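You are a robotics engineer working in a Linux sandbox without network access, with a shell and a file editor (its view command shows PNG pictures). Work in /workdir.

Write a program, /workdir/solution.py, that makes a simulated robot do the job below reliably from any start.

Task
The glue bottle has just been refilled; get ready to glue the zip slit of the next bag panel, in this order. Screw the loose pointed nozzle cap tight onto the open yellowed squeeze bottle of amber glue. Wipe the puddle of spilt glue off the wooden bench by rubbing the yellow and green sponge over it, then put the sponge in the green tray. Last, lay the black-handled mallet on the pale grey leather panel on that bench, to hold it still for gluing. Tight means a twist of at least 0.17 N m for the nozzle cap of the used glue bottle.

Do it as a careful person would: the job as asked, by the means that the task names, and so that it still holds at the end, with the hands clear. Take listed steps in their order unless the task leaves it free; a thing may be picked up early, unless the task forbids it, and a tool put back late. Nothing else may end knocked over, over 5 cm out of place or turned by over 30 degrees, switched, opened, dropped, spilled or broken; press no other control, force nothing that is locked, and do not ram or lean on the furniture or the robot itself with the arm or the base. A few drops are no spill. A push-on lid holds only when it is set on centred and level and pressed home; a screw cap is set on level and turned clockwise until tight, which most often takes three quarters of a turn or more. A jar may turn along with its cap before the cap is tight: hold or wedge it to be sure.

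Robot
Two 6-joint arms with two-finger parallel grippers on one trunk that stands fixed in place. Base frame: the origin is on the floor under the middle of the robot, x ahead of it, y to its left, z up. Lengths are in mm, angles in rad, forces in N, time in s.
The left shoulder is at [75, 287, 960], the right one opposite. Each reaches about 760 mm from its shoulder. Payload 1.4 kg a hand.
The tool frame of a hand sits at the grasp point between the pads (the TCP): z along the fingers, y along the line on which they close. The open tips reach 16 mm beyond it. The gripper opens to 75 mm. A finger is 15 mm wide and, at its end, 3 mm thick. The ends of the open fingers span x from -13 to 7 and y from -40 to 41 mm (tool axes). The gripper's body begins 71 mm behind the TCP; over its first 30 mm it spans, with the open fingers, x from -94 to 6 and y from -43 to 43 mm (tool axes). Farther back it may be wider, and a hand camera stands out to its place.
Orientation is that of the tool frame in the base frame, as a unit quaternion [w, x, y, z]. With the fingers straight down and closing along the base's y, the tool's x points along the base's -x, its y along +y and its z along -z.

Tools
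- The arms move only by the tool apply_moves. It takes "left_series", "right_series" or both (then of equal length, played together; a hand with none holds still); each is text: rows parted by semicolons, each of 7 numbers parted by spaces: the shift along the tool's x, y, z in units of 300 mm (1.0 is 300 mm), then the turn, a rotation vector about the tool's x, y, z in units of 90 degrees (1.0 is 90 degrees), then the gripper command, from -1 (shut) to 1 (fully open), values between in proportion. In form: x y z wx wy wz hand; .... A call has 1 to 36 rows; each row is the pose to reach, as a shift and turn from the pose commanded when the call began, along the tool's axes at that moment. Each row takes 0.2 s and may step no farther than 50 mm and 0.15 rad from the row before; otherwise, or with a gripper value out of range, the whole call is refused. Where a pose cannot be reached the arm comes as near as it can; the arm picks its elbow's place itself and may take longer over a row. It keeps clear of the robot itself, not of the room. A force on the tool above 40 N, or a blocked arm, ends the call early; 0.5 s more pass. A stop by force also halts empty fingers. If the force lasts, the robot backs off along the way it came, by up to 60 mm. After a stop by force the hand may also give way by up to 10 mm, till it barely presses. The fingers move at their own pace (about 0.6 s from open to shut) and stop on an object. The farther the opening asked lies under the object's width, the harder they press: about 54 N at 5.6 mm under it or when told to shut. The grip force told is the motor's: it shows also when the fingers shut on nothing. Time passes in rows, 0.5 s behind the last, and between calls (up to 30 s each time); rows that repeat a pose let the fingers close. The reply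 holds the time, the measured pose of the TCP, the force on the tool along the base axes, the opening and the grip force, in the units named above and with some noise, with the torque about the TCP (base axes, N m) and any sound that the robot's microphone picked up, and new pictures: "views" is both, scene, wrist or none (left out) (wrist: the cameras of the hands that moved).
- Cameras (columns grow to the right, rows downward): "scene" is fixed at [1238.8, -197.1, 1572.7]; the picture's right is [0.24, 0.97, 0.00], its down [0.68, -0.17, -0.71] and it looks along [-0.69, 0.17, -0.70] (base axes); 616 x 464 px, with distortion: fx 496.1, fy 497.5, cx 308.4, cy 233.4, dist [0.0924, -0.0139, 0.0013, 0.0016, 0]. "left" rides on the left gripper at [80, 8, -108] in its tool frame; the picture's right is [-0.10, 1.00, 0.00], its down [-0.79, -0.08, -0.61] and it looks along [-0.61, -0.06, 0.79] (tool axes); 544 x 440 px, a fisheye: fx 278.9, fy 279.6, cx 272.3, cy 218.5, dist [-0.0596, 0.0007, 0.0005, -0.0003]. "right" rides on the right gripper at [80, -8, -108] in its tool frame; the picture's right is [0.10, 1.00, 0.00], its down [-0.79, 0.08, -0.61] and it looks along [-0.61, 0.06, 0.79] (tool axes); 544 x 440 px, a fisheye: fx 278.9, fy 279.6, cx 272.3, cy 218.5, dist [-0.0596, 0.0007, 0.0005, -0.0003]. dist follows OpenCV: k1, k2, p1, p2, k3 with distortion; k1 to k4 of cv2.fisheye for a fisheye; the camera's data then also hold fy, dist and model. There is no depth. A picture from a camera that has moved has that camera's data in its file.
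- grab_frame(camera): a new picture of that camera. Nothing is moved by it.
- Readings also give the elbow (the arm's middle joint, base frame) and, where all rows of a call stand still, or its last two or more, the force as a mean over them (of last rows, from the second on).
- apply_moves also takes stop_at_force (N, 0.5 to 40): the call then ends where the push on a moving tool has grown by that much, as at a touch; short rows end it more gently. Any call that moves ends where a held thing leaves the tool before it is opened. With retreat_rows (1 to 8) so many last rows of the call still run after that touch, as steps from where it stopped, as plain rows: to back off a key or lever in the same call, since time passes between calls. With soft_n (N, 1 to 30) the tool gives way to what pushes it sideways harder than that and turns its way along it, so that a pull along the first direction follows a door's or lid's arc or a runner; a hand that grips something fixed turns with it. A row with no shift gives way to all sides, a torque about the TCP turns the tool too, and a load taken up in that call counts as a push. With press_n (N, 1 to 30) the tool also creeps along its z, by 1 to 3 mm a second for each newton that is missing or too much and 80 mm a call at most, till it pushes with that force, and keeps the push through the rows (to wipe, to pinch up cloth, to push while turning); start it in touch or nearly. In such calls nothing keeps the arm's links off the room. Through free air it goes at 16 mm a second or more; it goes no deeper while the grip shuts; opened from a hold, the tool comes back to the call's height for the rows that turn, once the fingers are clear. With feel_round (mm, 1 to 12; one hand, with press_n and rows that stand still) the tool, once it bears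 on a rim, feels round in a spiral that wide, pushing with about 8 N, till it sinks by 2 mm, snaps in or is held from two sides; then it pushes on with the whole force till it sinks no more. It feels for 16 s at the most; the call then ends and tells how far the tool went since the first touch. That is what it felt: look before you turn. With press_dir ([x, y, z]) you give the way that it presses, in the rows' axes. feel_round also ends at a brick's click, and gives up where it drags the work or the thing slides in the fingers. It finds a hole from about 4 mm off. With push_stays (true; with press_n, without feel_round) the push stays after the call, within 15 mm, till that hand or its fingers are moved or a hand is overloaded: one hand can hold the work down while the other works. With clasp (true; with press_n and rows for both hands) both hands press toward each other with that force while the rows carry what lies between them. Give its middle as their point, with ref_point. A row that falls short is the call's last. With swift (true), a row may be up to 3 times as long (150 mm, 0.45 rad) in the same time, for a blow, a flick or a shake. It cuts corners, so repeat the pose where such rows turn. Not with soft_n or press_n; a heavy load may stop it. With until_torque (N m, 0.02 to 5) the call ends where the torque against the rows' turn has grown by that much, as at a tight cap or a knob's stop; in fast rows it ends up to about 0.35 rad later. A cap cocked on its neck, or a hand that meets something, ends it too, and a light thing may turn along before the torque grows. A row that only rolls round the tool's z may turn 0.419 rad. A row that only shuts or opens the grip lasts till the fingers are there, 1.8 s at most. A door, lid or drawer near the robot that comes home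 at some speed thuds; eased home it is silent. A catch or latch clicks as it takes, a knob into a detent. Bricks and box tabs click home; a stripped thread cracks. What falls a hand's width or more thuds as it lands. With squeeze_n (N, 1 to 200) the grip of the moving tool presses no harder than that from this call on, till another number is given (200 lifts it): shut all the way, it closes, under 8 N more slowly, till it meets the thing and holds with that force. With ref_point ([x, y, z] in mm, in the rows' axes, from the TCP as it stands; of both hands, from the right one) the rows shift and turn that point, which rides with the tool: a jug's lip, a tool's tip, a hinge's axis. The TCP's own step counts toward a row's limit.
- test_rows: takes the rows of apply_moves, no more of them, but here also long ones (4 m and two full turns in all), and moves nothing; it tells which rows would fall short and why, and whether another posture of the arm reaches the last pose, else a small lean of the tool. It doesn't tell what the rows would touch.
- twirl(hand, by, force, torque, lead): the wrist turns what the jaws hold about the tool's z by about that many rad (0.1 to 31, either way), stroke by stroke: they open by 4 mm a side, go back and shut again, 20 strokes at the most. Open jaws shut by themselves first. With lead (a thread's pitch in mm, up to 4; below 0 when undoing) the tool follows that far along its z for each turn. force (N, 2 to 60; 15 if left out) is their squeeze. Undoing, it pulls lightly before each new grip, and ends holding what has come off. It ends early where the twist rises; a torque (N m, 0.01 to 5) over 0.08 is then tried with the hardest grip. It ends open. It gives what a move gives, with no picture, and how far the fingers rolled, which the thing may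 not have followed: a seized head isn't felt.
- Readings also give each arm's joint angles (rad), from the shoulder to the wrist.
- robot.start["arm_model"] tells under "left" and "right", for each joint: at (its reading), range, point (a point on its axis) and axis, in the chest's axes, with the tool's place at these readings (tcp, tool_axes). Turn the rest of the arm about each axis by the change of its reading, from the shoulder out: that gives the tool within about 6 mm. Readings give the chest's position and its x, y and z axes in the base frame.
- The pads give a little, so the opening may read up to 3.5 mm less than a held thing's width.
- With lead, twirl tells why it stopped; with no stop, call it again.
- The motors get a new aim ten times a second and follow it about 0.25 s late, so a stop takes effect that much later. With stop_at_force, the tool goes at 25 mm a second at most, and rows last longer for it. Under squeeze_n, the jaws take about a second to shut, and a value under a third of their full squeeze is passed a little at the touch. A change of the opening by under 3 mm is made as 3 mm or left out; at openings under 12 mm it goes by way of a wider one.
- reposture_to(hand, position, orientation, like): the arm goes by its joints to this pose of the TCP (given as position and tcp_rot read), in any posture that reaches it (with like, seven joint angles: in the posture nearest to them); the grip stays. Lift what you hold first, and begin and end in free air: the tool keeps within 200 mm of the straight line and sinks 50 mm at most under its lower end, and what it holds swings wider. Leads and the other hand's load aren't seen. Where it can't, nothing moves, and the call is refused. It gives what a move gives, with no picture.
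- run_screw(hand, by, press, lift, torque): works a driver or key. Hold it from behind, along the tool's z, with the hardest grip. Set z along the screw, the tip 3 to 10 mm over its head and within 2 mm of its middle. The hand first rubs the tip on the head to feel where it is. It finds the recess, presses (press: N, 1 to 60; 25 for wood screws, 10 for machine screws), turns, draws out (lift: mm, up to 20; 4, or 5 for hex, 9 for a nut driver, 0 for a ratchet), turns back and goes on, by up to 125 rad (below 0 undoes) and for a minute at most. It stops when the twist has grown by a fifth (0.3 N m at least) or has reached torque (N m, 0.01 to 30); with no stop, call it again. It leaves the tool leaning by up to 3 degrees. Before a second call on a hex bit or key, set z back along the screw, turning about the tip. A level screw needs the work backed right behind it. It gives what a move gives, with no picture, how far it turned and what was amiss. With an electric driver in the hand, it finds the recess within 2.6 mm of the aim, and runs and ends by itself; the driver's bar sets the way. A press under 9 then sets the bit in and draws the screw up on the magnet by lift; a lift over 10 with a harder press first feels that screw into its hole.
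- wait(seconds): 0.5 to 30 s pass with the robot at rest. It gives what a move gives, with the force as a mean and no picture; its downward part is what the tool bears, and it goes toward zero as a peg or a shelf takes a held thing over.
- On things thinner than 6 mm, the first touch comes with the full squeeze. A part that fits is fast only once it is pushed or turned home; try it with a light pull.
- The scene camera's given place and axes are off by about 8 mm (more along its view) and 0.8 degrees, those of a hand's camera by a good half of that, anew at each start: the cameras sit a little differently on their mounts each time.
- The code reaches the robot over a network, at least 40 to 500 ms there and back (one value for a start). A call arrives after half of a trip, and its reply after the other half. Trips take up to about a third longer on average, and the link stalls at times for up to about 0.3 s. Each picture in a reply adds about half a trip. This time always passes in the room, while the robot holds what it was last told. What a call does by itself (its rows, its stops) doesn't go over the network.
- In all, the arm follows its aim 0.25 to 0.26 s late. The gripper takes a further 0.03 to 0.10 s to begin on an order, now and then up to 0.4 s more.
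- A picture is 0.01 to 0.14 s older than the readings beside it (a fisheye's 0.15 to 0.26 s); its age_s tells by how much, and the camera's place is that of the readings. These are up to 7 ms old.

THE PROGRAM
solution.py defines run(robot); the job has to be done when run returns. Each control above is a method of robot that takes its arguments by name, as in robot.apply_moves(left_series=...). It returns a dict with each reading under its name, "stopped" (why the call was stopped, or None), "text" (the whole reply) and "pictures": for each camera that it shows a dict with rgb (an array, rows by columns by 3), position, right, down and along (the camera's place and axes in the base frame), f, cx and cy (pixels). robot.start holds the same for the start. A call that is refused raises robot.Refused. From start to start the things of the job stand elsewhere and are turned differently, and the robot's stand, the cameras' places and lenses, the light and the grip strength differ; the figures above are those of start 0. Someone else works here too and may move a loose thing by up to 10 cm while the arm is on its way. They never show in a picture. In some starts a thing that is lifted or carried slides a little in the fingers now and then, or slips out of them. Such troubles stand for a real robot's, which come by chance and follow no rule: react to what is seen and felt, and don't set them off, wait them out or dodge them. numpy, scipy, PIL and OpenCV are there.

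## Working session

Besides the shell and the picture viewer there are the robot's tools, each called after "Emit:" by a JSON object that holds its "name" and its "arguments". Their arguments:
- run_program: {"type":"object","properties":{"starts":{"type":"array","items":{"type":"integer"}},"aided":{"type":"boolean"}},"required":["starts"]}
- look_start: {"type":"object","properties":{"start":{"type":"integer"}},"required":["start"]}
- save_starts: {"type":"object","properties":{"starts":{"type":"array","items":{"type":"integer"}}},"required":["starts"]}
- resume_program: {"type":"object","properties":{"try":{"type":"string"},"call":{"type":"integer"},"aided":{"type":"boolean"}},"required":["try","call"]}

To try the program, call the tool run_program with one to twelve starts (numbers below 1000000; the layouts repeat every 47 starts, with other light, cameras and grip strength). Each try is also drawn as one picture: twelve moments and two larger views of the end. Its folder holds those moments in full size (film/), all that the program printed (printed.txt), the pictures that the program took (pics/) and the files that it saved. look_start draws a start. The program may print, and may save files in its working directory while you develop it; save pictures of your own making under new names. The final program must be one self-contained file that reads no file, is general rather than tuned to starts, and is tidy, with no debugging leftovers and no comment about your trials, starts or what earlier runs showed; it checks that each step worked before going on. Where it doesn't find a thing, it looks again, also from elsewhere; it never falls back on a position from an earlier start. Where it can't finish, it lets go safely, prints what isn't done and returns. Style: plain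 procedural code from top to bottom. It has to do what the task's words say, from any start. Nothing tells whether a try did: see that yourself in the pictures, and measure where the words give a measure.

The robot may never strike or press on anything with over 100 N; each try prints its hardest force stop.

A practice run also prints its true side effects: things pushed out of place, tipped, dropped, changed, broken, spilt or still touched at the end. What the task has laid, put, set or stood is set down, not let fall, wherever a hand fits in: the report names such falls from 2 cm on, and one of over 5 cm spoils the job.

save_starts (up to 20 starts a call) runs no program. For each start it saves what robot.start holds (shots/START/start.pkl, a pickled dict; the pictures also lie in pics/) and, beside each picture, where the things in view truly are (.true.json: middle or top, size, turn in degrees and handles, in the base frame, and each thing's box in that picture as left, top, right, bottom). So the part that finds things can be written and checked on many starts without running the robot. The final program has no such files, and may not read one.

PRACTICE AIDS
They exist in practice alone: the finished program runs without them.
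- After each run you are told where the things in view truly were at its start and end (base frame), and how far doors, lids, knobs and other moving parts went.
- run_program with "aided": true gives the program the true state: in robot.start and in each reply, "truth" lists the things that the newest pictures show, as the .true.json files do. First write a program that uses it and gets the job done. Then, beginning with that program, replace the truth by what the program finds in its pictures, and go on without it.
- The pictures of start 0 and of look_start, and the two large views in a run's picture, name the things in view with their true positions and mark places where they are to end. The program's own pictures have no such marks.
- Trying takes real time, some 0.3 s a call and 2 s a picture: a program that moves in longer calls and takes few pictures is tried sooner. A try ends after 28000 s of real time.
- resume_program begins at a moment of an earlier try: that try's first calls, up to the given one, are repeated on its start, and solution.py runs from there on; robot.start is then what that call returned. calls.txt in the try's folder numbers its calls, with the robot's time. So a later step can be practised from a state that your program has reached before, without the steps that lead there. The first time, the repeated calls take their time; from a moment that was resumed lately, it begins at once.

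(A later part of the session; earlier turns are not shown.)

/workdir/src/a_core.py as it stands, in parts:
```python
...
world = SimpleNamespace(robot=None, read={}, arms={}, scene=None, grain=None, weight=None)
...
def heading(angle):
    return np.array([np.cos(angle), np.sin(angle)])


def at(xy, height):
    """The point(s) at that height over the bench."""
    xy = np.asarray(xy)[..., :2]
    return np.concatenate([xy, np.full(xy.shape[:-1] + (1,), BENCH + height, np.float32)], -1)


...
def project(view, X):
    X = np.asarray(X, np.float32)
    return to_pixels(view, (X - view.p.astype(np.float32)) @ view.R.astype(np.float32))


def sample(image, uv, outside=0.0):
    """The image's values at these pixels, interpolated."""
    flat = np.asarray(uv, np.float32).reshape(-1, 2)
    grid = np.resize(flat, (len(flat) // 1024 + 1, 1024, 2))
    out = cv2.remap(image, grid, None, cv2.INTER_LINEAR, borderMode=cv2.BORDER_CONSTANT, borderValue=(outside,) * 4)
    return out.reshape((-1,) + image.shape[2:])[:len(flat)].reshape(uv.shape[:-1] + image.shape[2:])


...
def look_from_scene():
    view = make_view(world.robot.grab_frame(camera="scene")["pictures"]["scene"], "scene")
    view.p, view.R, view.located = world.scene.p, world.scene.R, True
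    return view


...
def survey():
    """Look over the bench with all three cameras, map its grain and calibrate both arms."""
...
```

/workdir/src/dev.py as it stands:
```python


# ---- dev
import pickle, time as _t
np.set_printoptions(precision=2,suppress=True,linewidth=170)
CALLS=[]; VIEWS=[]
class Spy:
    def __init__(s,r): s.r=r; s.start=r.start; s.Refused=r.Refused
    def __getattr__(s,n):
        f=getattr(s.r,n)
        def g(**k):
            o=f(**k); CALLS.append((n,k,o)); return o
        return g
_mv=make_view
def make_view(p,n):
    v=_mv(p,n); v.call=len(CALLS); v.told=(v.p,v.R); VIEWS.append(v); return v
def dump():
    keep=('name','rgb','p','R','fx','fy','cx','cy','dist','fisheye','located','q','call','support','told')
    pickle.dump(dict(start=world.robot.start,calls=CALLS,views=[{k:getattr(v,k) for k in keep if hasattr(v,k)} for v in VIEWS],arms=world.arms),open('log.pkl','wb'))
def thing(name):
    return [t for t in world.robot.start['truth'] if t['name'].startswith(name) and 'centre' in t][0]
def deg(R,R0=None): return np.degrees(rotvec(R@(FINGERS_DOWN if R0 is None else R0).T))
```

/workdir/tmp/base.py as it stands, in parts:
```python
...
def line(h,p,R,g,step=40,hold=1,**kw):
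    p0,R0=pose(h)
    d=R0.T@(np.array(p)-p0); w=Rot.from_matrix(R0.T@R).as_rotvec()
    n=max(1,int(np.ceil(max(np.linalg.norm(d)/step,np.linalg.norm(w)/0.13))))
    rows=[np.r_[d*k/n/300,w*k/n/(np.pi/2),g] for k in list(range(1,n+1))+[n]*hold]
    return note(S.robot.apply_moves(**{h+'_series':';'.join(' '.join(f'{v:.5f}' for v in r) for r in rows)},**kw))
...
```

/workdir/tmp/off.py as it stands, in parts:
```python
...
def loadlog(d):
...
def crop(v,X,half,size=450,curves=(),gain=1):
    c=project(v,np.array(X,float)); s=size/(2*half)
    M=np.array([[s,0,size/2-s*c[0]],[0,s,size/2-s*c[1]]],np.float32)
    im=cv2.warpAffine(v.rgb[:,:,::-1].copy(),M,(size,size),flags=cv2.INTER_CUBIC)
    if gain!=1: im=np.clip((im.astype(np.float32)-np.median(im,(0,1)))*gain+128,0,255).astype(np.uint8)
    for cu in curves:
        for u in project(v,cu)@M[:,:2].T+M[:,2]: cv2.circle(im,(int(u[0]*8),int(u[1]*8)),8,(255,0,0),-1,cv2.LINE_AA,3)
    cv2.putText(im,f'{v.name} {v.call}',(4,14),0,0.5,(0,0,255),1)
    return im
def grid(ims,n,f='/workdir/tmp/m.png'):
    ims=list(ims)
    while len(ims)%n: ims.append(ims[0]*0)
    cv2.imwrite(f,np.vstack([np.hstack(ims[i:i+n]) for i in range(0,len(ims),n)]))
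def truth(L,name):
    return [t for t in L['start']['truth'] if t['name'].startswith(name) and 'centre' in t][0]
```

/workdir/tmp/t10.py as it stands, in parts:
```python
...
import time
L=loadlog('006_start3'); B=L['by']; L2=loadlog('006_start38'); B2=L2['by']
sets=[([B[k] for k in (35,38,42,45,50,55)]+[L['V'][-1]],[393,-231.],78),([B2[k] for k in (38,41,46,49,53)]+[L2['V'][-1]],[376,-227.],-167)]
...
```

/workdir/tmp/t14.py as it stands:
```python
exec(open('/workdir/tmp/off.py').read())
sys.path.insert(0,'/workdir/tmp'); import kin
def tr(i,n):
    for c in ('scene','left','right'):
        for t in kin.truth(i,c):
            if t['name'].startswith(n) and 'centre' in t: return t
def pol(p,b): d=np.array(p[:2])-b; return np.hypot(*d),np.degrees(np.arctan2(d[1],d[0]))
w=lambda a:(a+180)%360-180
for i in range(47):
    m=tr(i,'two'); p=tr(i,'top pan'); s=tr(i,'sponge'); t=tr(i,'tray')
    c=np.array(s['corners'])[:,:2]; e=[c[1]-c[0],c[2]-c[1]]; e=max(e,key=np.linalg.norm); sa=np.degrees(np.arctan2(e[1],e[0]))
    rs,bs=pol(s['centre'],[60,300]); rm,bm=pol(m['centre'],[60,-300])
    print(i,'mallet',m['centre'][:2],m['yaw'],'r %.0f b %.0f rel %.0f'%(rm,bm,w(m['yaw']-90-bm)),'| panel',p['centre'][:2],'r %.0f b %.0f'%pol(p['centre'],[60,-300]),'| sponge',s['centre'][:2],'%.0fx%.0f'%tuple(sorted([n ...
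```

```bash
cd /workdir; sed -i "s/t=tr(i,'tray')/t=tr(i,'tray') or {'centre':[60,300]}/" tmp/t14.py; python3 tmp/t14.py
```

```text
0 mallet [715.0, -285.0] -160.0 r 655 b 1 rel 109 | panel [700.0, 14.0] r 713 b 26 | sponge [460.0, 117.0] 60x90 r 440 rel -20 | tray r 449
1 mallet [680.0, -264.0] 71.0 r 621 b 3 rel -22 | panel [600.0, 14.0] r 625 b 30 | sponge [437.0, 145.0] 60x90 r 408 rel -5 | tray r 451
2 mallet [798.0, -305.0] 117.0 r 738 b -0 rel 27 | panel [700.0, 14.0] r 713 b 26 | sponge [535.0, 203.0] 60x90 r 485 rel 1 | tray r 511
3 mallet [691.0, -289.0] 128.0 r 631 b 1 rel 37 | panel [650.0, -36.0] r 646 b 24 | sponge [451.0, 107.0] 60x90 r 436 rel 12 | tray r 456
4 mallet [685.0, -332.0] 138.0 r 626 b -3 rel 51 | panel [700.0, -36.0] r 692 b 22 | sponge [604.0, 145.0] 59x90 r 566 rel 90 | tray r 0
5 mallet [675.0, -235.0] 173.0 r 618 b 6 rel 77 | panel [650.0, 14.0] r 668 b 28 | sponge [416.0, 145.0] 60x90 r 388 rel -64 | tray r 0
6 mallet [624.0, -309.0] -26.0 r 564 b -1 rel -115 | panel [700.0, 14.0] r 713 b 26 | sponge [468.0, 143.0] 59x89 r 437 rel -5 | tray r 493
7 mallet [671.0, -324.0] 99.0 r 611 b -2 rel 11 | panel [650.0, 14.0] r 668 b 28 | sponge [469.0, 206.0] 60x90 r 420 rel -33 | tray r 0
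8 mallet [563.0, -487.0] -18.0 r 537 b -20 rel -88 | panel [650.0, -36.0] r 646 b 24 | sponge [388.0, 92.0] 60x90 r 388 rel -86 | tray r 0
9 mallet [799.0, -340.0] 43.0 r 740 b -3 rel -44 | panel [650.0, 14.0] r 668 b 28 | sponge [395.0, 144.0] 61x90 r 370 rel 42 | tray r 425
10 mallet [828.0, -248.0] 111.0 r 770 b 4 rel 17 | panel [700.0, 14.0] r 713 b 26 | sponge [477.0, 214.0] 59x90 r 426 rel 80 | tray r 0
11 mallet [602.0, -378.0] 30.0 r 548 b -8 rel -52 | panel [650.0, 14.0] r 668 b 28 | sponge [479.0, 150.0] 60x90 r 445 rel -84 | tray r 505
12 mallet [717.0, -301.0] 127.0 r 657 b -0 rel 37 | panel [650.0, -36.0] r 646 b 24 | sponge [492.0, 64.0] 60x89 r 492 rel 42 | tray r 449
13 mallet [647.0, -332.0] -34.0 r 588 b -3 rel -121 | panel [650.0, 14.0] r 668 b 28 | sponge [479.0, 224.0] 61x90 r 426 rel -66 | tray r 0
14 mallet [618.0, -212.0] -129.0 r 565 b 9 rel 132 | panel [650.0, 64.0] r 693 b 32 | sponge [418.0, 196.0] 60x90 r 373 rel -55 | tray r 0
15 mallet [680.0, -283.0] -177.0 r 620 b 2 rel 91 | panel [650.0, -36.0] r 646 b 24 | sponge [406.0, 107.0] 61x90 r 396 rel 43 | tray r 468
16 mallet [488.0, -517.0] -4.0 r 480 b -27 rel -67 | panel [600.0, -36.0] r 601 b 26 | sponge [410.0, 93.0] 60x89 r 407 rel -75 | tray r 444
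17 mallet [613.0, -198.0] 160.0 r 562 b 10 rel 60 | panel [600.0, 64.0] r 651 b 34 | sponge [416.0, 247.0] 60x89 r 360 rel 34 | tray r 0
18 mallet [579.0, -247.0] -156.0 r 522 b 6 rel 108 | panel [650.0, 14.0] r 668 b 28 | sponge [400.0, 129.0] 60x90 r 381 rel -25 | tray r 0
19 mallet [668.0, -372.0] 100.0 r 612 b -7 rel 17 | panel [600.0, -36.0] r 601 b 26 | sponge [403.0, 73.0] 60x90 r 411 rel 72 | tray r 465
20 mallet [736.0, -406.0] 95.0 r 684 b -9 rel 14 | panel [650.0, -36.0] r 646 b 24 | sponge [425.0, 82.0] 60x91 r 425 rel 76 | tray r 400
21 mallet [751.0, -195.0] 85.0 r 699 b 9 rel -14 | panel [650.0, 64.0] r 693 b 32 | sponge [443.0, 177.0] 60x90 r 402 rel -22 | tray r 385
22 mallet [660.0, -305.0] -53.0 r 600 b -0 rel -143 | panel [650.0, 14.0] r 668 b 28 | sponge [404.0, 117.0] 59x89 r 390 rel 41 | tray r 404
23 mallet [697.0, -235.0] 68.0 r 640 b 6 rel -28 | panel [650.0, 64.0] r 693 b 32 | sponge [421.0, 293.0] 59x89 r 361 rel 21 | tray r 492
24 mallet [628.0, -455.0] 79.0 r 589 b -15 rel 4 | panel [600.0, -36.0] r 601 b 26 | sponge [359.0, 192.0] 60x89 r 318 rel -45 | tray r 498
25 mallet [767.0, -346.0] 112.0 r 708 b -4 rel 26 | panel [650.0, 14.0] r 668 b 28 | sponge [417.0, 178.0] 60x90 r 377 rel 77 | tray r 517
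26 mallet [549.0, -394.0] 11.0 r 498 b -11 rel -68 | panel [650.0, 64.0] r 693 b 32 | sponge [418.0, 204.0] 60x90 r 371 rel -64 | tray r 472
27 mallet [649.0, -524.0] 0.0 r 630 b -21 rel -69 | panel [700.0, 14.0] r 713 b 26 | sponge [514.0, 205.0] 60x90 r 464 rel -55 | tray r 463
28 mallet [603.0, -505.0] -12.0 r 580 b -21 rel -81 | panel [700.0, -36.0] r 692 b 22 | sponge [442.0, 84.0] 60x90 r 439 rel -15 | tray r 524
29 mallet [821.0, -299.0] 84.0 r 761 b 0 rel -6 | panel [650.0, 64.0] r 693 b 32 | sponge [465.0, 173.0] 61x90 r 424 rel 77 | tray r 477
30 mallet [567.0, -488.0] 27.0 r 541 b -20 rel -43 | panel [600.0, 14.0] r 625 b 30 | sponge [437.0, 171.0] 60x90 r 398 rel -42 | tray r 0
31 mallet [620.0, -314.0] -21.0 r 560 b -1 rel -110 | panel [650.0, 14.0] r 668 b 28 | sponge [488.0, 163.0] 59x90 r 449 rel 78 | tray r 395
32 mallet [738.0, -367.0] 78.0 r 681 b -6 rel -6 | panel [650.0, 64.0] r 693 b 32 | sponge [468.0, 174.0] 60x90 r 427 rel 54 | tray r 517
33 mallet [615.0, -320.0] -5.0 r 555 b -2 rel -93 | panel [650.0, 14.0] r 668 b 28 | sponge [490.0, 174.0] 59x89 r 448 rel 20 | tray r 0
34 mallet [762.0, -366.0] 97.0 r 705 b -5 rel 12 | panel [650.0, 14.0] r 668 b 28 | sponge [469.0, 155.0] 60x89 r 434 rel 39 | tray r 0
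35 mallet [593.0, -279.0] -168.0 r 533 b 2 rel 100 | panel [600.0, 14.0] r 625 b 30 | sponge [509.0, 192.0] 60x89 r 462 rel 26 | tray r 0
36 mallet [566.0, -254.0] 94.0 r 508 b 5 rel -1 | panel [600.0, 64.0] r 651 b 34 | sponge [335.0, 219.0] 60x89 r 287 rel -68 | tray r 485
37 mallet [533.0, -339.0] -4.0 r 475 b -5 rel -89 | panel [650.0, 14.0] r 668 b 28 | sponge [421.0, 145.0] 61x90 r 393 rel 69 | tray r 418
38 mallet [653.0, -306.0] -56.0 r 593 b -1 rel -145 | panel [650.0, 14.0] r 668 b 28 | sponge [474.0, 135.0] 60x89 r 446 rel -86 | tray r 0
39 mallet [567.0, -279.0] -62.0 r 507 b 2 rel -154 | panel [600.0, 14.0] r 625 b 30 | sponge [424.0, 113.0] 60x89 r 409 rel 8 | tray r 340
40 mallet [731.0, -274.0] 61.0 r 672 b 2 rel -31 | panel [700.0, 14.0] r 713 b 26 | sponge [486.0, 111.0] 60x90 r 466 rel -70 | tray r 0
41 mallet [558.0, -410.0] -30.0 r 510 b -12 rel -108 | panel [600.0, 14.0] r 625 b 30 | sponge [372.0, 160.0] 59x90 r 342 rel 46 | tray r 399
42 mallet [678.0, -235.0] 116.0 r 621 b 6 rel 20 | panel [600.0, 14.0] r 625 b 30 | sponge [344.0, 133.0] 60x90 r 329 rel 2 | tray r 472
43 mallet [633.0, -181.0] 152.0 r 585 b 12 rel 50 | panel [650.0, 64.0] r 693 b 32 | sponge [460.0, 174.0] 60x90 r 419 rel 20 | tray r 412
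44 mallet [527.0, -466.0] 24.0 r 496 b -20 rel -46 | panel [600.0, 14.0] r 625 b 30 | sponge [361.0, 219.0] 60x90 r 312 rel 9 | tray r 392
45 mallet [565.0, -239.0] 162.0 r 509 b 7 rel 65 | panel [600.0, 14.0] r 625 b 30 | sponge [342.0, 127.0] 60x89 r 331 rel 48 | tray r 444
46 mallet [668.0, -350.0] 167.0 r 610 b -5 rel 82 | panel [700.0, -36.0] r 692 b 22 | sponge [470.0, 67.0] 59x90 r 472 rel -30 | tray r 472
```

```bash
cd /workdir; cat > tmp/t15.py <<'E'
exec(open('/workdir/tmp/off.py').read())
L=loadlog('015_start3'); L2=loadlog('014_start2'); L3=loadlog('006_start38')
def ortho(v,c,ang,h,w=(300,130),s=2.5):
    a=np.radians(ang); u,t=np.meshgrid((np.arange(w[0]*s)/s-w[0]/2),(np.arange(w[1]*s)/s-w[1]/2))
    xy=np.array(c[:2])+u[...,None]*heading(a)-t[...,None]*heading(a+np.pi/2)
    im=sample(v.rgb,project(v,at(xy,h)))[:,:,::-1].copy()
    for k in range(0,w[0],50): cv2.line(im,(int(k*s),0),(int(k*s),10),(0,0,255))
    cv2.putText(im,f'{v.name} {v.call}',(4,24),0,0.5,(0,0,255),1)
    return im
ims=[]
for l in (L,L2,L3):
    m=truth(l,'two')
    vs=[v for v in l['V'] if v.name=='right' and v.call in(9,10)]+[l['scene']]
    for v in vs[-2:]: ims.append(ortho(v,m['centre'],m['yaw']-90,14))
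grid(ims,2)
E
python3 tmp/t15.py
```

```text
(no output)
```

View /workdir/tmp/m.png

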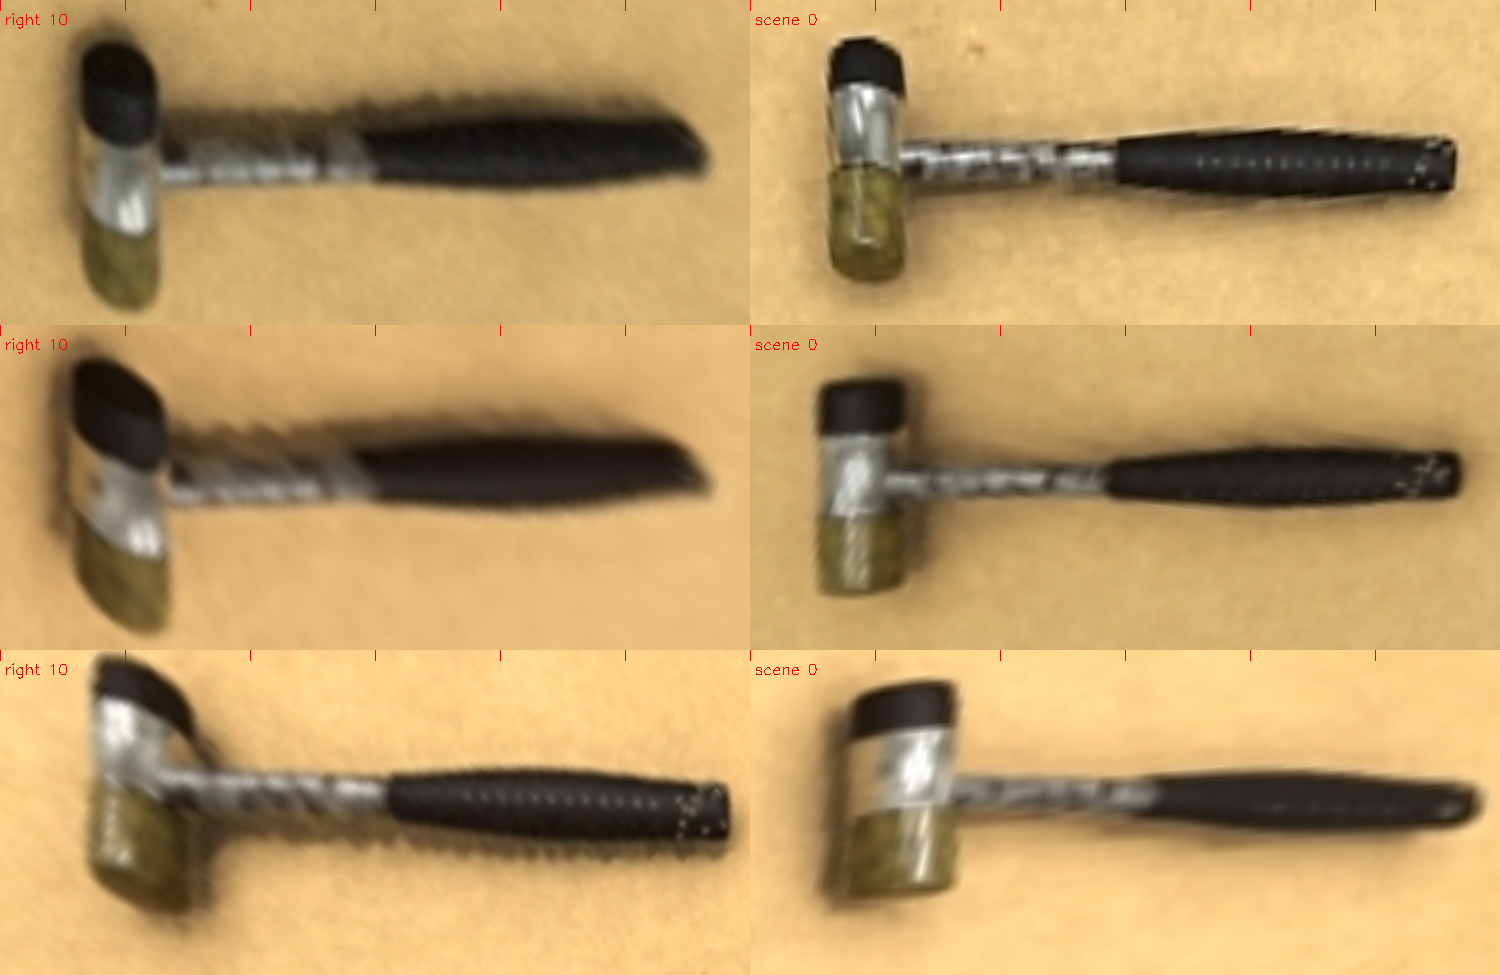

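```bash
cd /workdir; cp src/exp.py src/exp_twist.py; cat > src/exp.py <<'E'
def run(robot):
    world.robot=Spy(robot)
    try:
        t=_t.process_time(); V=survey(); print('survey',len(V),[v.support for v in V[1:]],'cpu %.1f'%(_t.process_time()-t))
        look_from_scene()
    finally: dump()
E
cat src/a_core.py src/b_see.py src/dev.py src/exp_head.py src/exp.py > solution.py; df -h /workdir | tail -1; du -sh runs
```

```text
/dev/vda        252G  2.0G   80G   3% /
340M	runs
```

Emit:
{"name": "run_program", "arguments": {"starts": [94,95,96,97,98,99,100,101,102,103,104,105], "aided": true}}

```text
start 94: the program ran to its end; ended at 18 s after 13 calls; force stops 0; side effects: sponge was laid on the spill, not wiped over it; picture: runs/016_start94/film.png
truly, at the start (base frame, mm): used glue bottle middle [550.0, -141.0, 819.0], turned 105.0 degrees; sponge middle [460.0, 117.0, 776.0]; tray for finished tags top [506.0, 354.0, 763.0], turned -68.0 degrees; two-faced mallet middle [715.0, -285.0, 772.0], turned -160.0 degrees; top panel of the left pile middle [700.0, 14.0, 763.0], its own corners [[661.0, 128.0, 764.0], [599.0, -53.0, 762.0], [724.0, -96.0, 763.0], [786.0, 86.0, 762.0]], 100% lying open; nozzle cap of the used glue bottle middle [490.0, -310.0, 793.0], turned -90.0 degrees
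truly, at the end (base frame, mm): used glue bottle middle [550.0, -141.0, 819.0], turned 105.0 degrees; sponge middle [460.0, 117.0, 776.0]; tray for finished tags top [506.0, 354.0, 763.0], turned -68.0 degrees; two-faced mallet middle [715.0, -285.0, 772.0], turned -160.0 degrees; top panel of the left pile middle [700.0, 14.0, 763.0], its own corners [[661.0, 128.0, 764.0], [599.0, -53.0, 762.0], [724.0, -96.0, 763.0], [786.0, 86.0, 762.0]], 100% lying open; tray for finished tags middle [506.0, 354.0, 772.0], turned -68.0 degrees; nozzle cap of the used glue bottle middle [490.0, -310.0, 793.0], turned -90.0 degrees; glue brush middle [535.0, -726.0, 765.0], turned -87.0 degrees; lid of the glue pot middle [560.0, -800.0, 818.0], turned -90.0 degrees; glue pot middle [560.0, -800.0, 791.0], turned -90.0 degrees
survey 7 [421, 538, 329, 421, 560, 482] cpu 5.6

start 95: the program ran to its end; ended at 21 s after 13 calls; force stops 0; side effects: sponge was laid on the spill, not wiped over it; picture: runs/016_start95/film.png
truly, at the start (base frame, mm): used glue bottle middle [383.0, -194.0, 819.0], turned 145.0 degrees; sponge middle [437.0, 145.0, 776.0]; tray for finished tags top [510.0, 328.0, 763.0], turned -70.0 degrees; two-faced mallet middle [680.0, -264.0, 772.0], turned 71.0 degrees; top panel of the left pile middle [600.0, 14.0, 763.0], its own corners [[561.0, 129.0, 764.0], [499.0, -53.0, 762.0], [624.0, -96.0, 763.0], [686.0, 86.0, 762.0]], 100% lying open; nozzle cap of the used glue bottle middle [390.0, -310.0, 793.0], turned -90.0 degrees; tray for finished tags middle [510.0, 328.0, 772.0], turned -70.0 degrees
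truly, at the end (base frame, mm): used glue bottle middle [383.0, -194.0, 819.0], turned 145.0 degrees; sponge middle [437.0, 145.0, 776.0]; tray for finished tags top [510.0, 328.0, 763.0], turned -70.0 degrees; two-faced mallet middle [680.0, -264.0, 772.0], turned 71.0 degrees; top panel of the left pile middle [600.0, 14.0, 763.0], its own corners [[561.0, 129.0, 764.0], [499.0, -53.0, 762.0], [624.0, -96.0, 763.0], [686.0, 86.0, 762.0]], 100% lying open; nozzle cap of the used glue bottle middle [390.0, -310.0, 793.0], turned -90.0 degrees; tray for finished tags middle [510.0, 328.0, 772.0], turned -70.0 degrees; glue brush middle [435.0, -726.0, 765.0], turned -87.0 degrees; pencil middle [680.0, 410.0, 764.0], turned -80.0 degrees; lid of the glue pot middle [460.0, -800.0, 818.0], turned -90.0 degrees; blunt bone folder middle [720.0, -579.0, 763.0], turned -78.0 degrees; glue pot middle [460.0, -800.0, 791.0], turned -90.0 degrees; nozzle cap of the new glue bottle middle [600.0, -800.0, 898.0], turned -70.0 degrees; crepe rubber block middle [640.0, -720.0, 769.0], turned -70.0 degrees; pad of work tickets middle [730.0, 235.0, 763.0], turned -84.0 degrees; rubber stamp middle [770.0, 410.0, 799.0], turned -85.0 degrees
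survey 7 [298, 391, 414, 595, 560, 615] cpu 5.8

start 96: the program ran to its end; ended at 21 s after 13 calls; force stops 0; side effects: sponge was laid on the spill, not wiped over it; picture: runs/016_start96/film.png
truly, at the start (base frame, mm): used glue bottle middle [542.0, -230.0, 819.0], turned 33.0 degrees; sponge middle [535.0, 203.0, 776.0]; tray for finished tags top [561.0, 402.0, 763.0], turned -161.0 degrees; two-faced mallet middle [798.0, -305.0, 772.0], turned 117.0 degrees; top panel of the left pile middle [700.0, 14.0, 763.0], its own corners [[661.0, 128.0, 764.0], [599.0, -53.0, 762.0], [724.0, -96.0, 763.0], [786.0, 86.0, 762.0]], 100% lying open; nozzle cap of the used glue bottle middle [490.0, -310.0, 793.0], turned -90.0 degrees; tray for finished tags middle [561.0, 402.0, 772.0], turned -161.0 degrees
truly, at the end (base frame, mm): used glue bottle middle [542.0, -230.0, 819.0], turned 33.0 degrees; sponge middle [535.0, 203.0, 776.0]; tray for finished tags top [561.0, 402.0, 763.0], turned -161.0 degrees; two-faced mallet middle [798.0, -305.0, 772.0], turned 117.0 degrees; top panel of the left pile middle [700.0, 14.0, 763.0], its own corners [[661.0, 128.0, 764.0], [599.0, -53.0, 762.0], [724.0, -96.0, 763.0], [786.0, 86.0, 762.0]], 100% lying open; nozzle cap of the used glue bottle middle [490.0, -310.0, 793.0], turned -90.0 degrees; tray for finished tags middle [561.0, 402.0, 772.0], turned -161.0 degrees; glue brush middle [535.0, -726.0, 765.0], turned -87.0 degrees; lid of the glue pot middle [560.0, -800.0, 818.0], turned -90.0 degrees; glue pot middle [560.0, -800.0, 791.0], turned -90.0 degrees
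survey 7 [256, 412, 285, 354, 605, 525] cpu 6.3

start 97: the program ran to its end; ended at 22 s after 13 calls; force stops 0; side effects: sponge was laid on the spill, not wiped over it; picture: runs/016_start97/film.png
truly, at the start (base frame, mm): used glue bottle middle [403.0, -237.0, 819.0], turned 91.0 degrees; sponge middle [451.0, 107.0, 776.0]; tray for finished tags top [515.0, 328.0, 763.0], turned 165.0 degrees; two-faced mallet middle [691.0, -289.0, 772.0], turned 128.0 degrees; top panel of the left pile middle [650.0, -36.0, 763.0], its own corners [[611.0, 78.0, 764.0], [549.0, -103.0, 762.0], [674.0, -146.0, 763.0], [736.0, 36.0, 762.0]], 100% lying open; nozzle cap of the used glue bottle middle [440.0, -360.0, 793.0], turned -90.0 degrees; tray for finished tags middle [515.0, 328.0, 772.0], turned 165.0 degrees; glue brush middle [485.0, -776.0, 765.0], turned -87.0 degrees
truly, at the end (base frame, mm): used glue bottle middle [403.0, -237.0, 819.0], turned 91.0 degrees; sponge middle [451.0, 107.0, 776.0]; tray for finished tags top [515.0, 328.0, 763.0], turned 165.0 degrees; two-faced mallet middle [691.0, -289.0, 772.0], turned 128.0 degrees; top panel of the left pile middle [650.0, -36.0, 763.0], its own corners [[611.0, 78.0, 764.0], [549.0, -103.0, 762.0], [674.0, -146.0, 763.0], [736.0, 36.0, 762.0]], 100% lying open; nozzle cap of the used glue bottle middle [440.0, -360.0, 793.0], turned -90.0 degrees; tray for finished tags middle [515.0, 328.0, 772.0], turned 165.0 degrees; glue brush middle [485.0, -776.0, 765.0], turned -87.0 degrees; pencil middle [730.0, 360.0, 764.0], turned -80.0 degrees
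survey 7 [308, 393, 287, 363, 363, 454] cpu 6.8

start 98: the program ran to its end; ended at 43 s after 13 calls; force stops 0; side effects: sponge was laid on the spill, not wiped over it; picture: runs/016_start98/film.png
truly, at the start (base frame, mm): used glue bottle middle [439.0, -208.0, 819.0], turned -43.0 degrees; sponge middle [604.0, 145.0, 776.0]; tray for finished tags top [524.0, 386.0, 763.0], turned 41.0 degrees; two-faced mallet middle [685.0, -332.0, 772.0], turned 138.0 degrees; top panel of the left pile middle [700.0, -36.0, 763.0], its own corners [[661.0, 78.0, 764.0], [599.0, -103.0, 762.0], [724.0, -146.0, 763.0], [786.0, 36.0, 762.0]], 100% lying open; nozzle cap of the used glue bottle middle [490.0, -360.0, 793.0], turned -90.0 degrees
truly, at the end (base frame, mm): used glue bottle middle [439.0, -208.0, 819.0], turned -43.0 degrees; sponge middle [604.0, 145.0, 776.0]; tray for finished tags top [524.0, 386.0, 763.0], turned 41.0 degrees; two-faced mallet middle [685.0, -332.0, 772.0], turned 138.0 degrees; top panel of the left pile middle [700.0, -36.0, 763.0], its own corners [[661.0, 78.0, 764.0], [599.0, -103.0, 762.0], [724.0, -146.0, 763.0], [786.0, 36.0, 762.0]], 100% lying open; nozzle cap of the used glue bottle middle [490.0, -360.0, 793.0], turned -90.0 degrees; tray for finished tags middle [524.0, 386.0, 772.0], turned 41.0 degrees; glue brush middle [535.0, -776.0, 765.0], turned -87.0 degrees
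survey 7 [133, 321, 334, 391, 160, 200] cpu 32.2

start 99: the program ran to its end; ended at 33 s after 13 calls; force stops 0; side effects: sponge was laid on the spill, not wiped over it; picture: runs/016_start99/film.png
truly, at the start (base frame, mm): used glue bottle middle [454.0, -116.0, 819.0], turned -24.0 degrees; sponge middle [416.0, 145.0, 776.0]; tray for finished tags top [595.0, 323.0, 763.0], turned 7.0 degrees; two-faced mallet middle [675.0, -235.0, 772.0], turned 173.0 degrees; top panel of the left pile middle [650.0, 14.0, 763.0], its own corners [[611.0, 128.0, 764.0], [549.0, -53.0, 762.0], [674.0, -96.0, 763.0], [736.0, 86.0, 762.0]], 100% lying open; nozzle cap of the used glue bottle middle [440.0, -310.0, 793.0], turned -90.0 degrees; glue brush middle [485.0, -726.0, 765.0], turned -87.0 degrees; lid of the glue pot middle [510.0, -800.0, 818.0], turned -90.0 degrees
truly, at the end (base frame, mm): used glue bottle middle [454.0, -116.0, 819.0], turned -24.0 degrees; sponge middle [416.0, 145.0, 776.0]; tray for finished tags top [595.0, 323.0, 763.0], turned 7.0 degrees; two-faced mallet middle [675.0, -235.0, 772.0], turned 173.0 degrees; top panel of the left pile middle [650.0, 14.0, 763.0], its own corners [[611.0, 128.0, 764.0], [549.0, -53.0, 762.0], [674.0, -96.0, 763.0], [736.0, 86.0, 762.0]], 100% lying open; nozzle cap of the used glue bottle middle [440.0, -310.0, 793.0], turned -90.0 degrees; tray for finished tags middle [595.0, 323.0, 772.0], turned 7.0 degrees; glue brush middle [485.0, -726.0, 765.0], turned -87.0 degrees; lid of the glue pot middle [510.0, -800.0, 818.0], turned -90.0 degrees; pencil middle [730.0, 410.0, 764.0], turned -80.0 degrees; glue pot middle [510.0, -800.0, 791.0], turned -90.0 degrees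; nozzle cap of the new glue bottle middle [650.0, -800.0, 898.0], turned -70.0 degrees
survey 7 [329, 60, 343, 626, 265, 331] cpu 18.2

start 100: the program ran to its end; ended at 18 s after 13 calls; force stops 0; side effects: sponge was laid on the spill, not wiped over it; picture: runs/016_start100/film.png
truly, at the start (base frame, mm): used glue bottle middle [482.0, -109.0, 819.0], turned 61.0 degrees; sponge middle [468.0, 143.0, 776.0]; tray for finished tags top [552.0, 323.0, 763.0], turned 99.0 degrees; two-faced mallet middle [624.0, -309.0, 772.0], turned -26.0 degrees; top panel of the left pile middle [700.0, 14.0, 763.0], its own corners [[661.0, 128.0, 764.0], [599.0, -53.0, 762.0], [724.0, -96.0, 763.0], [786.0, 86.0, 762.0]], 100% lying open; nozzle cap of the used glue bottle middle [490.0, -310.0, 793.0], turned -90.0 degrees; tray for finished tags middle [552.0, 323.0, 772.0], turned 99.0 degrees
truly, at the end (base frame, mm): used glue bottle middle [482.0, -109.0, 819.0], turned 61.0 degrees; sponge middle [468.0, 143.0, 776.0]; tray for finished tags top [552.0, 323.0, 763.0], turned 99.0 degrees; two-faced mallet middle [624.0, -309.0, 772.0], turned -26.0 degrees; top panel of the left pile middle [700.0, 14.0, 763.0], its own corners [[661.0, 128.0, 764.0], [599.0, -53.0, 762.0], [724.0, -96.0, 763.0], [786.0, 86.0, 762.0]], 100% lying open; nozzle cap of the used glue bottle middle [490.0, -310.0, 793.0], turned -90.0 degrees; tray for finished tags middle [552.0, 323.0, 772.0], turned 99.0 degrees; glue brush middle [535.0, -726.0, 765.0], turned -87.0 degrees; lid of the glue pot middle [560.0, -800.0, 818.0], turned -90.0 degrees; glue pot middle [560.0, -800.0, 791.0], turned -90.0 degrees
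survey 7 [347, 492, 333, 395, 529, 432] cpu 5.3

start 101: the program ran to its end; ended at 19 s after 13 calls; force stops 0; side effects: sponge was laid on the spill, not wiped over it; picture: runs/016_start101/film.png
truly, at the start (base frame, mm): used glue bottle middle [378.0, -188.0, 819.0], turned 117.0 degrees; sponge middle [469.0, 206.0, 776.0]; tray for finished tags top [575.0, 391.0, 763.0], turned 71.0 degrees; two-faced mallet middle [671.0, -324.0, 772.0], turned 99.0 degrees; top panel of the left pile middle [650.0, 14.0, 763.0], its own corners [[611.0, 128.0, 764.0], [549.0, -53.0, 762.0], [674.0, -96.0, 763.0], [736.0, 86.0, 762.0]], 100% lying open; nozzle cap of the used glue bottle middle [440.0, -310.0, 793.0], turned -90.0 degrees; tray for finished tags middle [575.0, 391.0, 772.0], turned 71.0 degrees
truly, at the end (base frame, mm): used glue bottle middle [378.0, -188.0, 819.0], turned 117.0 degrees; sponge middle [469.0, 206.0, 776.0]; tray for finished tags top [575.0, 391.0, 763.0], turned 71.0 degrees; two-faced mallet middle [671.0, -324.0, 772.0], turned 99.0 degrees; top panel of the left pile middle [650.0, 14.0, 763.0], its own corners [[611.0, 128.0, 764.0], [549.0, -53.0, 762.0], [674.0, -96.0, 763.0], [736.0, 86.0, 762.0]], 100% lying open; nozzle cap of the used glue bottle middle [440.0, -310.0, 793.0], turned -90.0 degrees; tray for finished tags middle [575.0, 391.0, 772.0], turned 71.0 degrees; glue brush middle [485.0, -726.0, 765.0], turned -87.0 degrees; lid of the glue pot middle [510.0, -800.0, 818.0], turned -90.0 degrees; pencil middle [730.0, 410.0, 764.0], turned -80.0 degrees; glue pot middle [510.0, -800.0, 791.0], turned -90.0 degrees
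survey 7 [416, 468, 336, 517, 577, 520] cpu 5.4

start 102: the program ran to its end; ended at 23 s after 13 calls; force stops 0; side effects: sponge was laid on the spill, not wiped over it; picture: runs/016_start102/film.png
truly, at the start (base frame, mm): used glue bottle middle [398.0, -229.0, 819.0], turned 179.0 degrees; sponge middle [388.0, 92.0, 776.0]; tray for finished tags top [489.0, 381.0, 763.0], turned -53.0 degrees; two-faced mallet middle [563.0, -487.0, 772.0], turned -18.0 degrees; top panel of the left pile middle [650.0, -36.0, 763.0], its own corners [[611.0, 78.0, 764.0], [549.0, -103.0, 762.0], [674.0, -146.0, 763.0], [736.0, 36.0, 762.0]], 100% lying open; nozzle cap of the used glue bottle middle [440.0, -360.0, 793.0], turned -90.0 degrees
truly, at the end (base frame, mm): used glue bottle middle [398.0, -229.0, 819.0], turned 179.0 degrees; sponge middle [388.0, 92.0, 776.0]; tray for finished tags top [489.0, 381.0, 763.0], turned -53.0 degrees; two-faced mallet middle [563.0, -487.0, 772.0], turned -18.0 degrees; top panel of the left pile middle [650.0, -36.0, 763.0], its own corners [[611.0, 78.0, 764.0], [549.0, -103.0, 762.0], [674.0, -146.0, 763.0], [736.0, 36.0, 762.0]], 100% lying open; nozzle cap of the used glue bottle middle [440.0, -360.0, 793.0], turned -90.0 degrees; tray for finished tags middle [489.0, 381.0, 772.0], turned -53.0 degrees; glue brush middle [485.0, -776.0, 765.0], turned -87.0 degrees; pencil middle [730.0, 360.0, 764.0], turned -80.0 degrees
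survey 7 [425, 510, 374, 673, 475, 581] cpu 6.1

start 103: the program ran to its end; ended at 19 s after 13 calls; force stops 0; side effects: sponge was laid on the spill, not wiped over it; picture: runs/016_start103/film.png
truly, at the start (base frame, mm): used glue bottle middle [475.0, -159.0, 819.0], turned -161.0 degrees; sponge middle [395.0, 144.0, 776.0]; tray for finished tags top [483.0, 345.0, 763.0], turned 128.0 degrees; two-faced mallet middle [799.0, -340.0, 772.0], turned 43.0 degrees; top panel of the left pile middle [650.0, 14.0, 763.0], its own corners [[611.0, 128.0, 764.0], [549.0, -53.0, 762.0], [674.0, -96.0, 763.0], [736.0, 86.0, 762.0]], 100% lying open; nozzle cap of the used glue bottle middle [440.0, -310.0, 793.0], turned -90.0 degrees; tray for finished tags middle [483.0, 345.0, 772.0], turned 128.0 degrees
truly, at the end (base frame, mm): used glue bottle middle [475.0, -159.0, 819.0], turned -161.0 degrees; sponge middle [395.0, 144.0, 776.0]; tray for finished tags top [483.0, 345.0, 763.0], turned 128.0 degrees; two-faced mallet middle [799.0, -340.0, 772.0], turned 43.0 degrees; top panel of the left pile middle [650.0, 14.0, 763.0], its own corners [[611.0, 128.0, 764.0], [549.0, -53.0, 762.0], [674.0, -96.0, 763.0], [736.0, 86.0, 762.0]], 100% lying open; tray for finished tags middle [483.0, 345.0, 772.0], turned 128.0 degrees; nozzle cap of the used glue bottle middle [440.0, -310.0, 793.0], turned -90.0 degrees; glue brush middle [485.0, -726.0, 765.0], turned -87.0 degrees; lid of the glue pot middle [510.0, -800.0, 818.0], turned -90.0 degrees; pencil middle [730.0, 410.0, 764.0], turned -80.0 degrees; glue pot middle [510.0, -800.0, 791.0], turned -90.0 degrees; nozzle cap of the new glue bottle middle [650.0, -800.0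, 898.0], turned -70.0 degrees
survey 7 [325, 428, 344, 413, 529, 423] cpu 5.9

start 104: the program ran to its end; ended at 23 s after 13 calls; force stops 0; side effects: sponge was laid on the spill, not wiped over it; picture: runs/016_start104/film.png
truly, at the start (base frame, mm): used glue bottle middle [549.0, -225.0, 819.0], turned -128.0 degrees; sponge middle [477.0, 214.0, 776.0]; tray for finished tags top [479.0, 400.0, 763.0], turned 84.0 degrees; two-faced mallet middle [828.0, -248.0, 772.0], turned 111.0 degrees; top panel of the left pile middle [700.0, 14.0, 763.0], its own corners [[661.0, 128.0, 764.0], [599.0, -53.0, 762.0], [724.0, -96.0, 763.0], [786.0, 86.0, 762.0]], 100% lying open; nozzle cap of the used glue bottle middle [490.0, -310.0, 793.0], turned -90.0 degrees; glue brush middle [535.0, -726.0, 765.0], turned -87.0 degrees
truly, at the end (base frame, mm): used glue bottle middle [549.0, -225.0, 819.0], turned -128.0 degrees; sponge middle [477.0, 214.0, 776.0]; tray for finished tags top [479.0, 400.0, 763.0], turned 84.0 degrees; two-faced mallet middle [828.0, -248.0, 772.0], turned 111.0 degrees; top panel of the left pile middle [700.0, 14.0, 763.0], its own corners [[661.0, 128.0, 764.0], [599.0, -53.0, 762.0], [724.0, -96.0, 763.0], [786.0, 86.0, 762.0]], 100% lying open; tray for finished tags middle [479.0, 400.0, 772.0], turned 84.0 degrees; nozzle cap of the used glue bottle middle [490.0, -310.0, 793.0], turned -90.0 degrees; glue brush middle [535.0, -726.0, 765.0], turned -87.0 degrees; lid of the glue pot middle [560.0, -800.0, 818.0], turned -90.0 degrees; glue pot middle [560.0, -800.0, 791.0], turned -90.0 degrees
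survey 7 [411, 564, 382, 387, 623, 504] cpu 5.7

start 105: the program ran to its end; ended at 23 s after 13 calls; force stops 0; side effects: sponge was laid on the spill, not wiped over it; picture: runs/016_start105/film.png
truly, at the start (base frame, mm): used glue bottle middle [456.0, -107.0, 819.0], turned 125.0 degrees; sponge middle [479.0, 150.0, 776.0]; tray for finished tags top [554.0, 404.0, 763.0], turned -173.0 degrees; two-faced mallet middle [602.0, -378.0, 772.0], turned 30.0 degrees; top panel of the left pile middle [650.0, 14.0, 763.0], its own corners [[611.0, 128.0, 764.0], [549.0, -53.0, 762.0], [674.0, -96.0, 763.0], [736.0, 86.0, 762.0]], 100% lying open; nozzle cap of the used glue bottle middle [440.0, -310.0, 793.0], turned -90.0 degrees; tray for finished tags middle [554.0, 404.0, 772.0], turned -173.0 degrees
truly, at the end (base frame, mm): used glue bottle middle [456.0, -107.0, 819.0], turned 125.0 degrees; sponge middle [479.0, 150.0, 776.0]; tray for finished tags top [554.0, 404.0, 763.0], turned -173.0 degrees; two-faced mallet middle [602.0, -378.0, 772.0], turned 30.0 degrees; top panel of the left pile middle [650.0, 14.0, 763.0], its own corners [[611.0, 128.0, 764.0], [549.0, -53.0, 762.0], [674.0, -96.0, 763.0], [736.0, 86.0, 762.0]], 100% lying open; nozzle cap of the used glue bottle middle [440.0, -310.0, 793.0], turned -90.0 degrees; tray for finished tags middle [554.0, 404.0, 772.0], turned -173.0 degrees; glue brush middle [485.0, -726.0, 765.0], turned -87.0 degrees; lid of the glue pot middle [510.0, -800.0, 818.0], turned -90.0 degrees; pencil middle [730.0, 410.0, 764.0], turned -80.0 degrees; glue pot middle [510.0, -800.0, 791.0], turned -90.0 degrees; nozzle cap of the new glue bottle middle [650.0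, -800.0, 898.0], turned -70.0 degrees
survey 7 [120, 207, 297, 430, 370, 441] cpu 5.5
```

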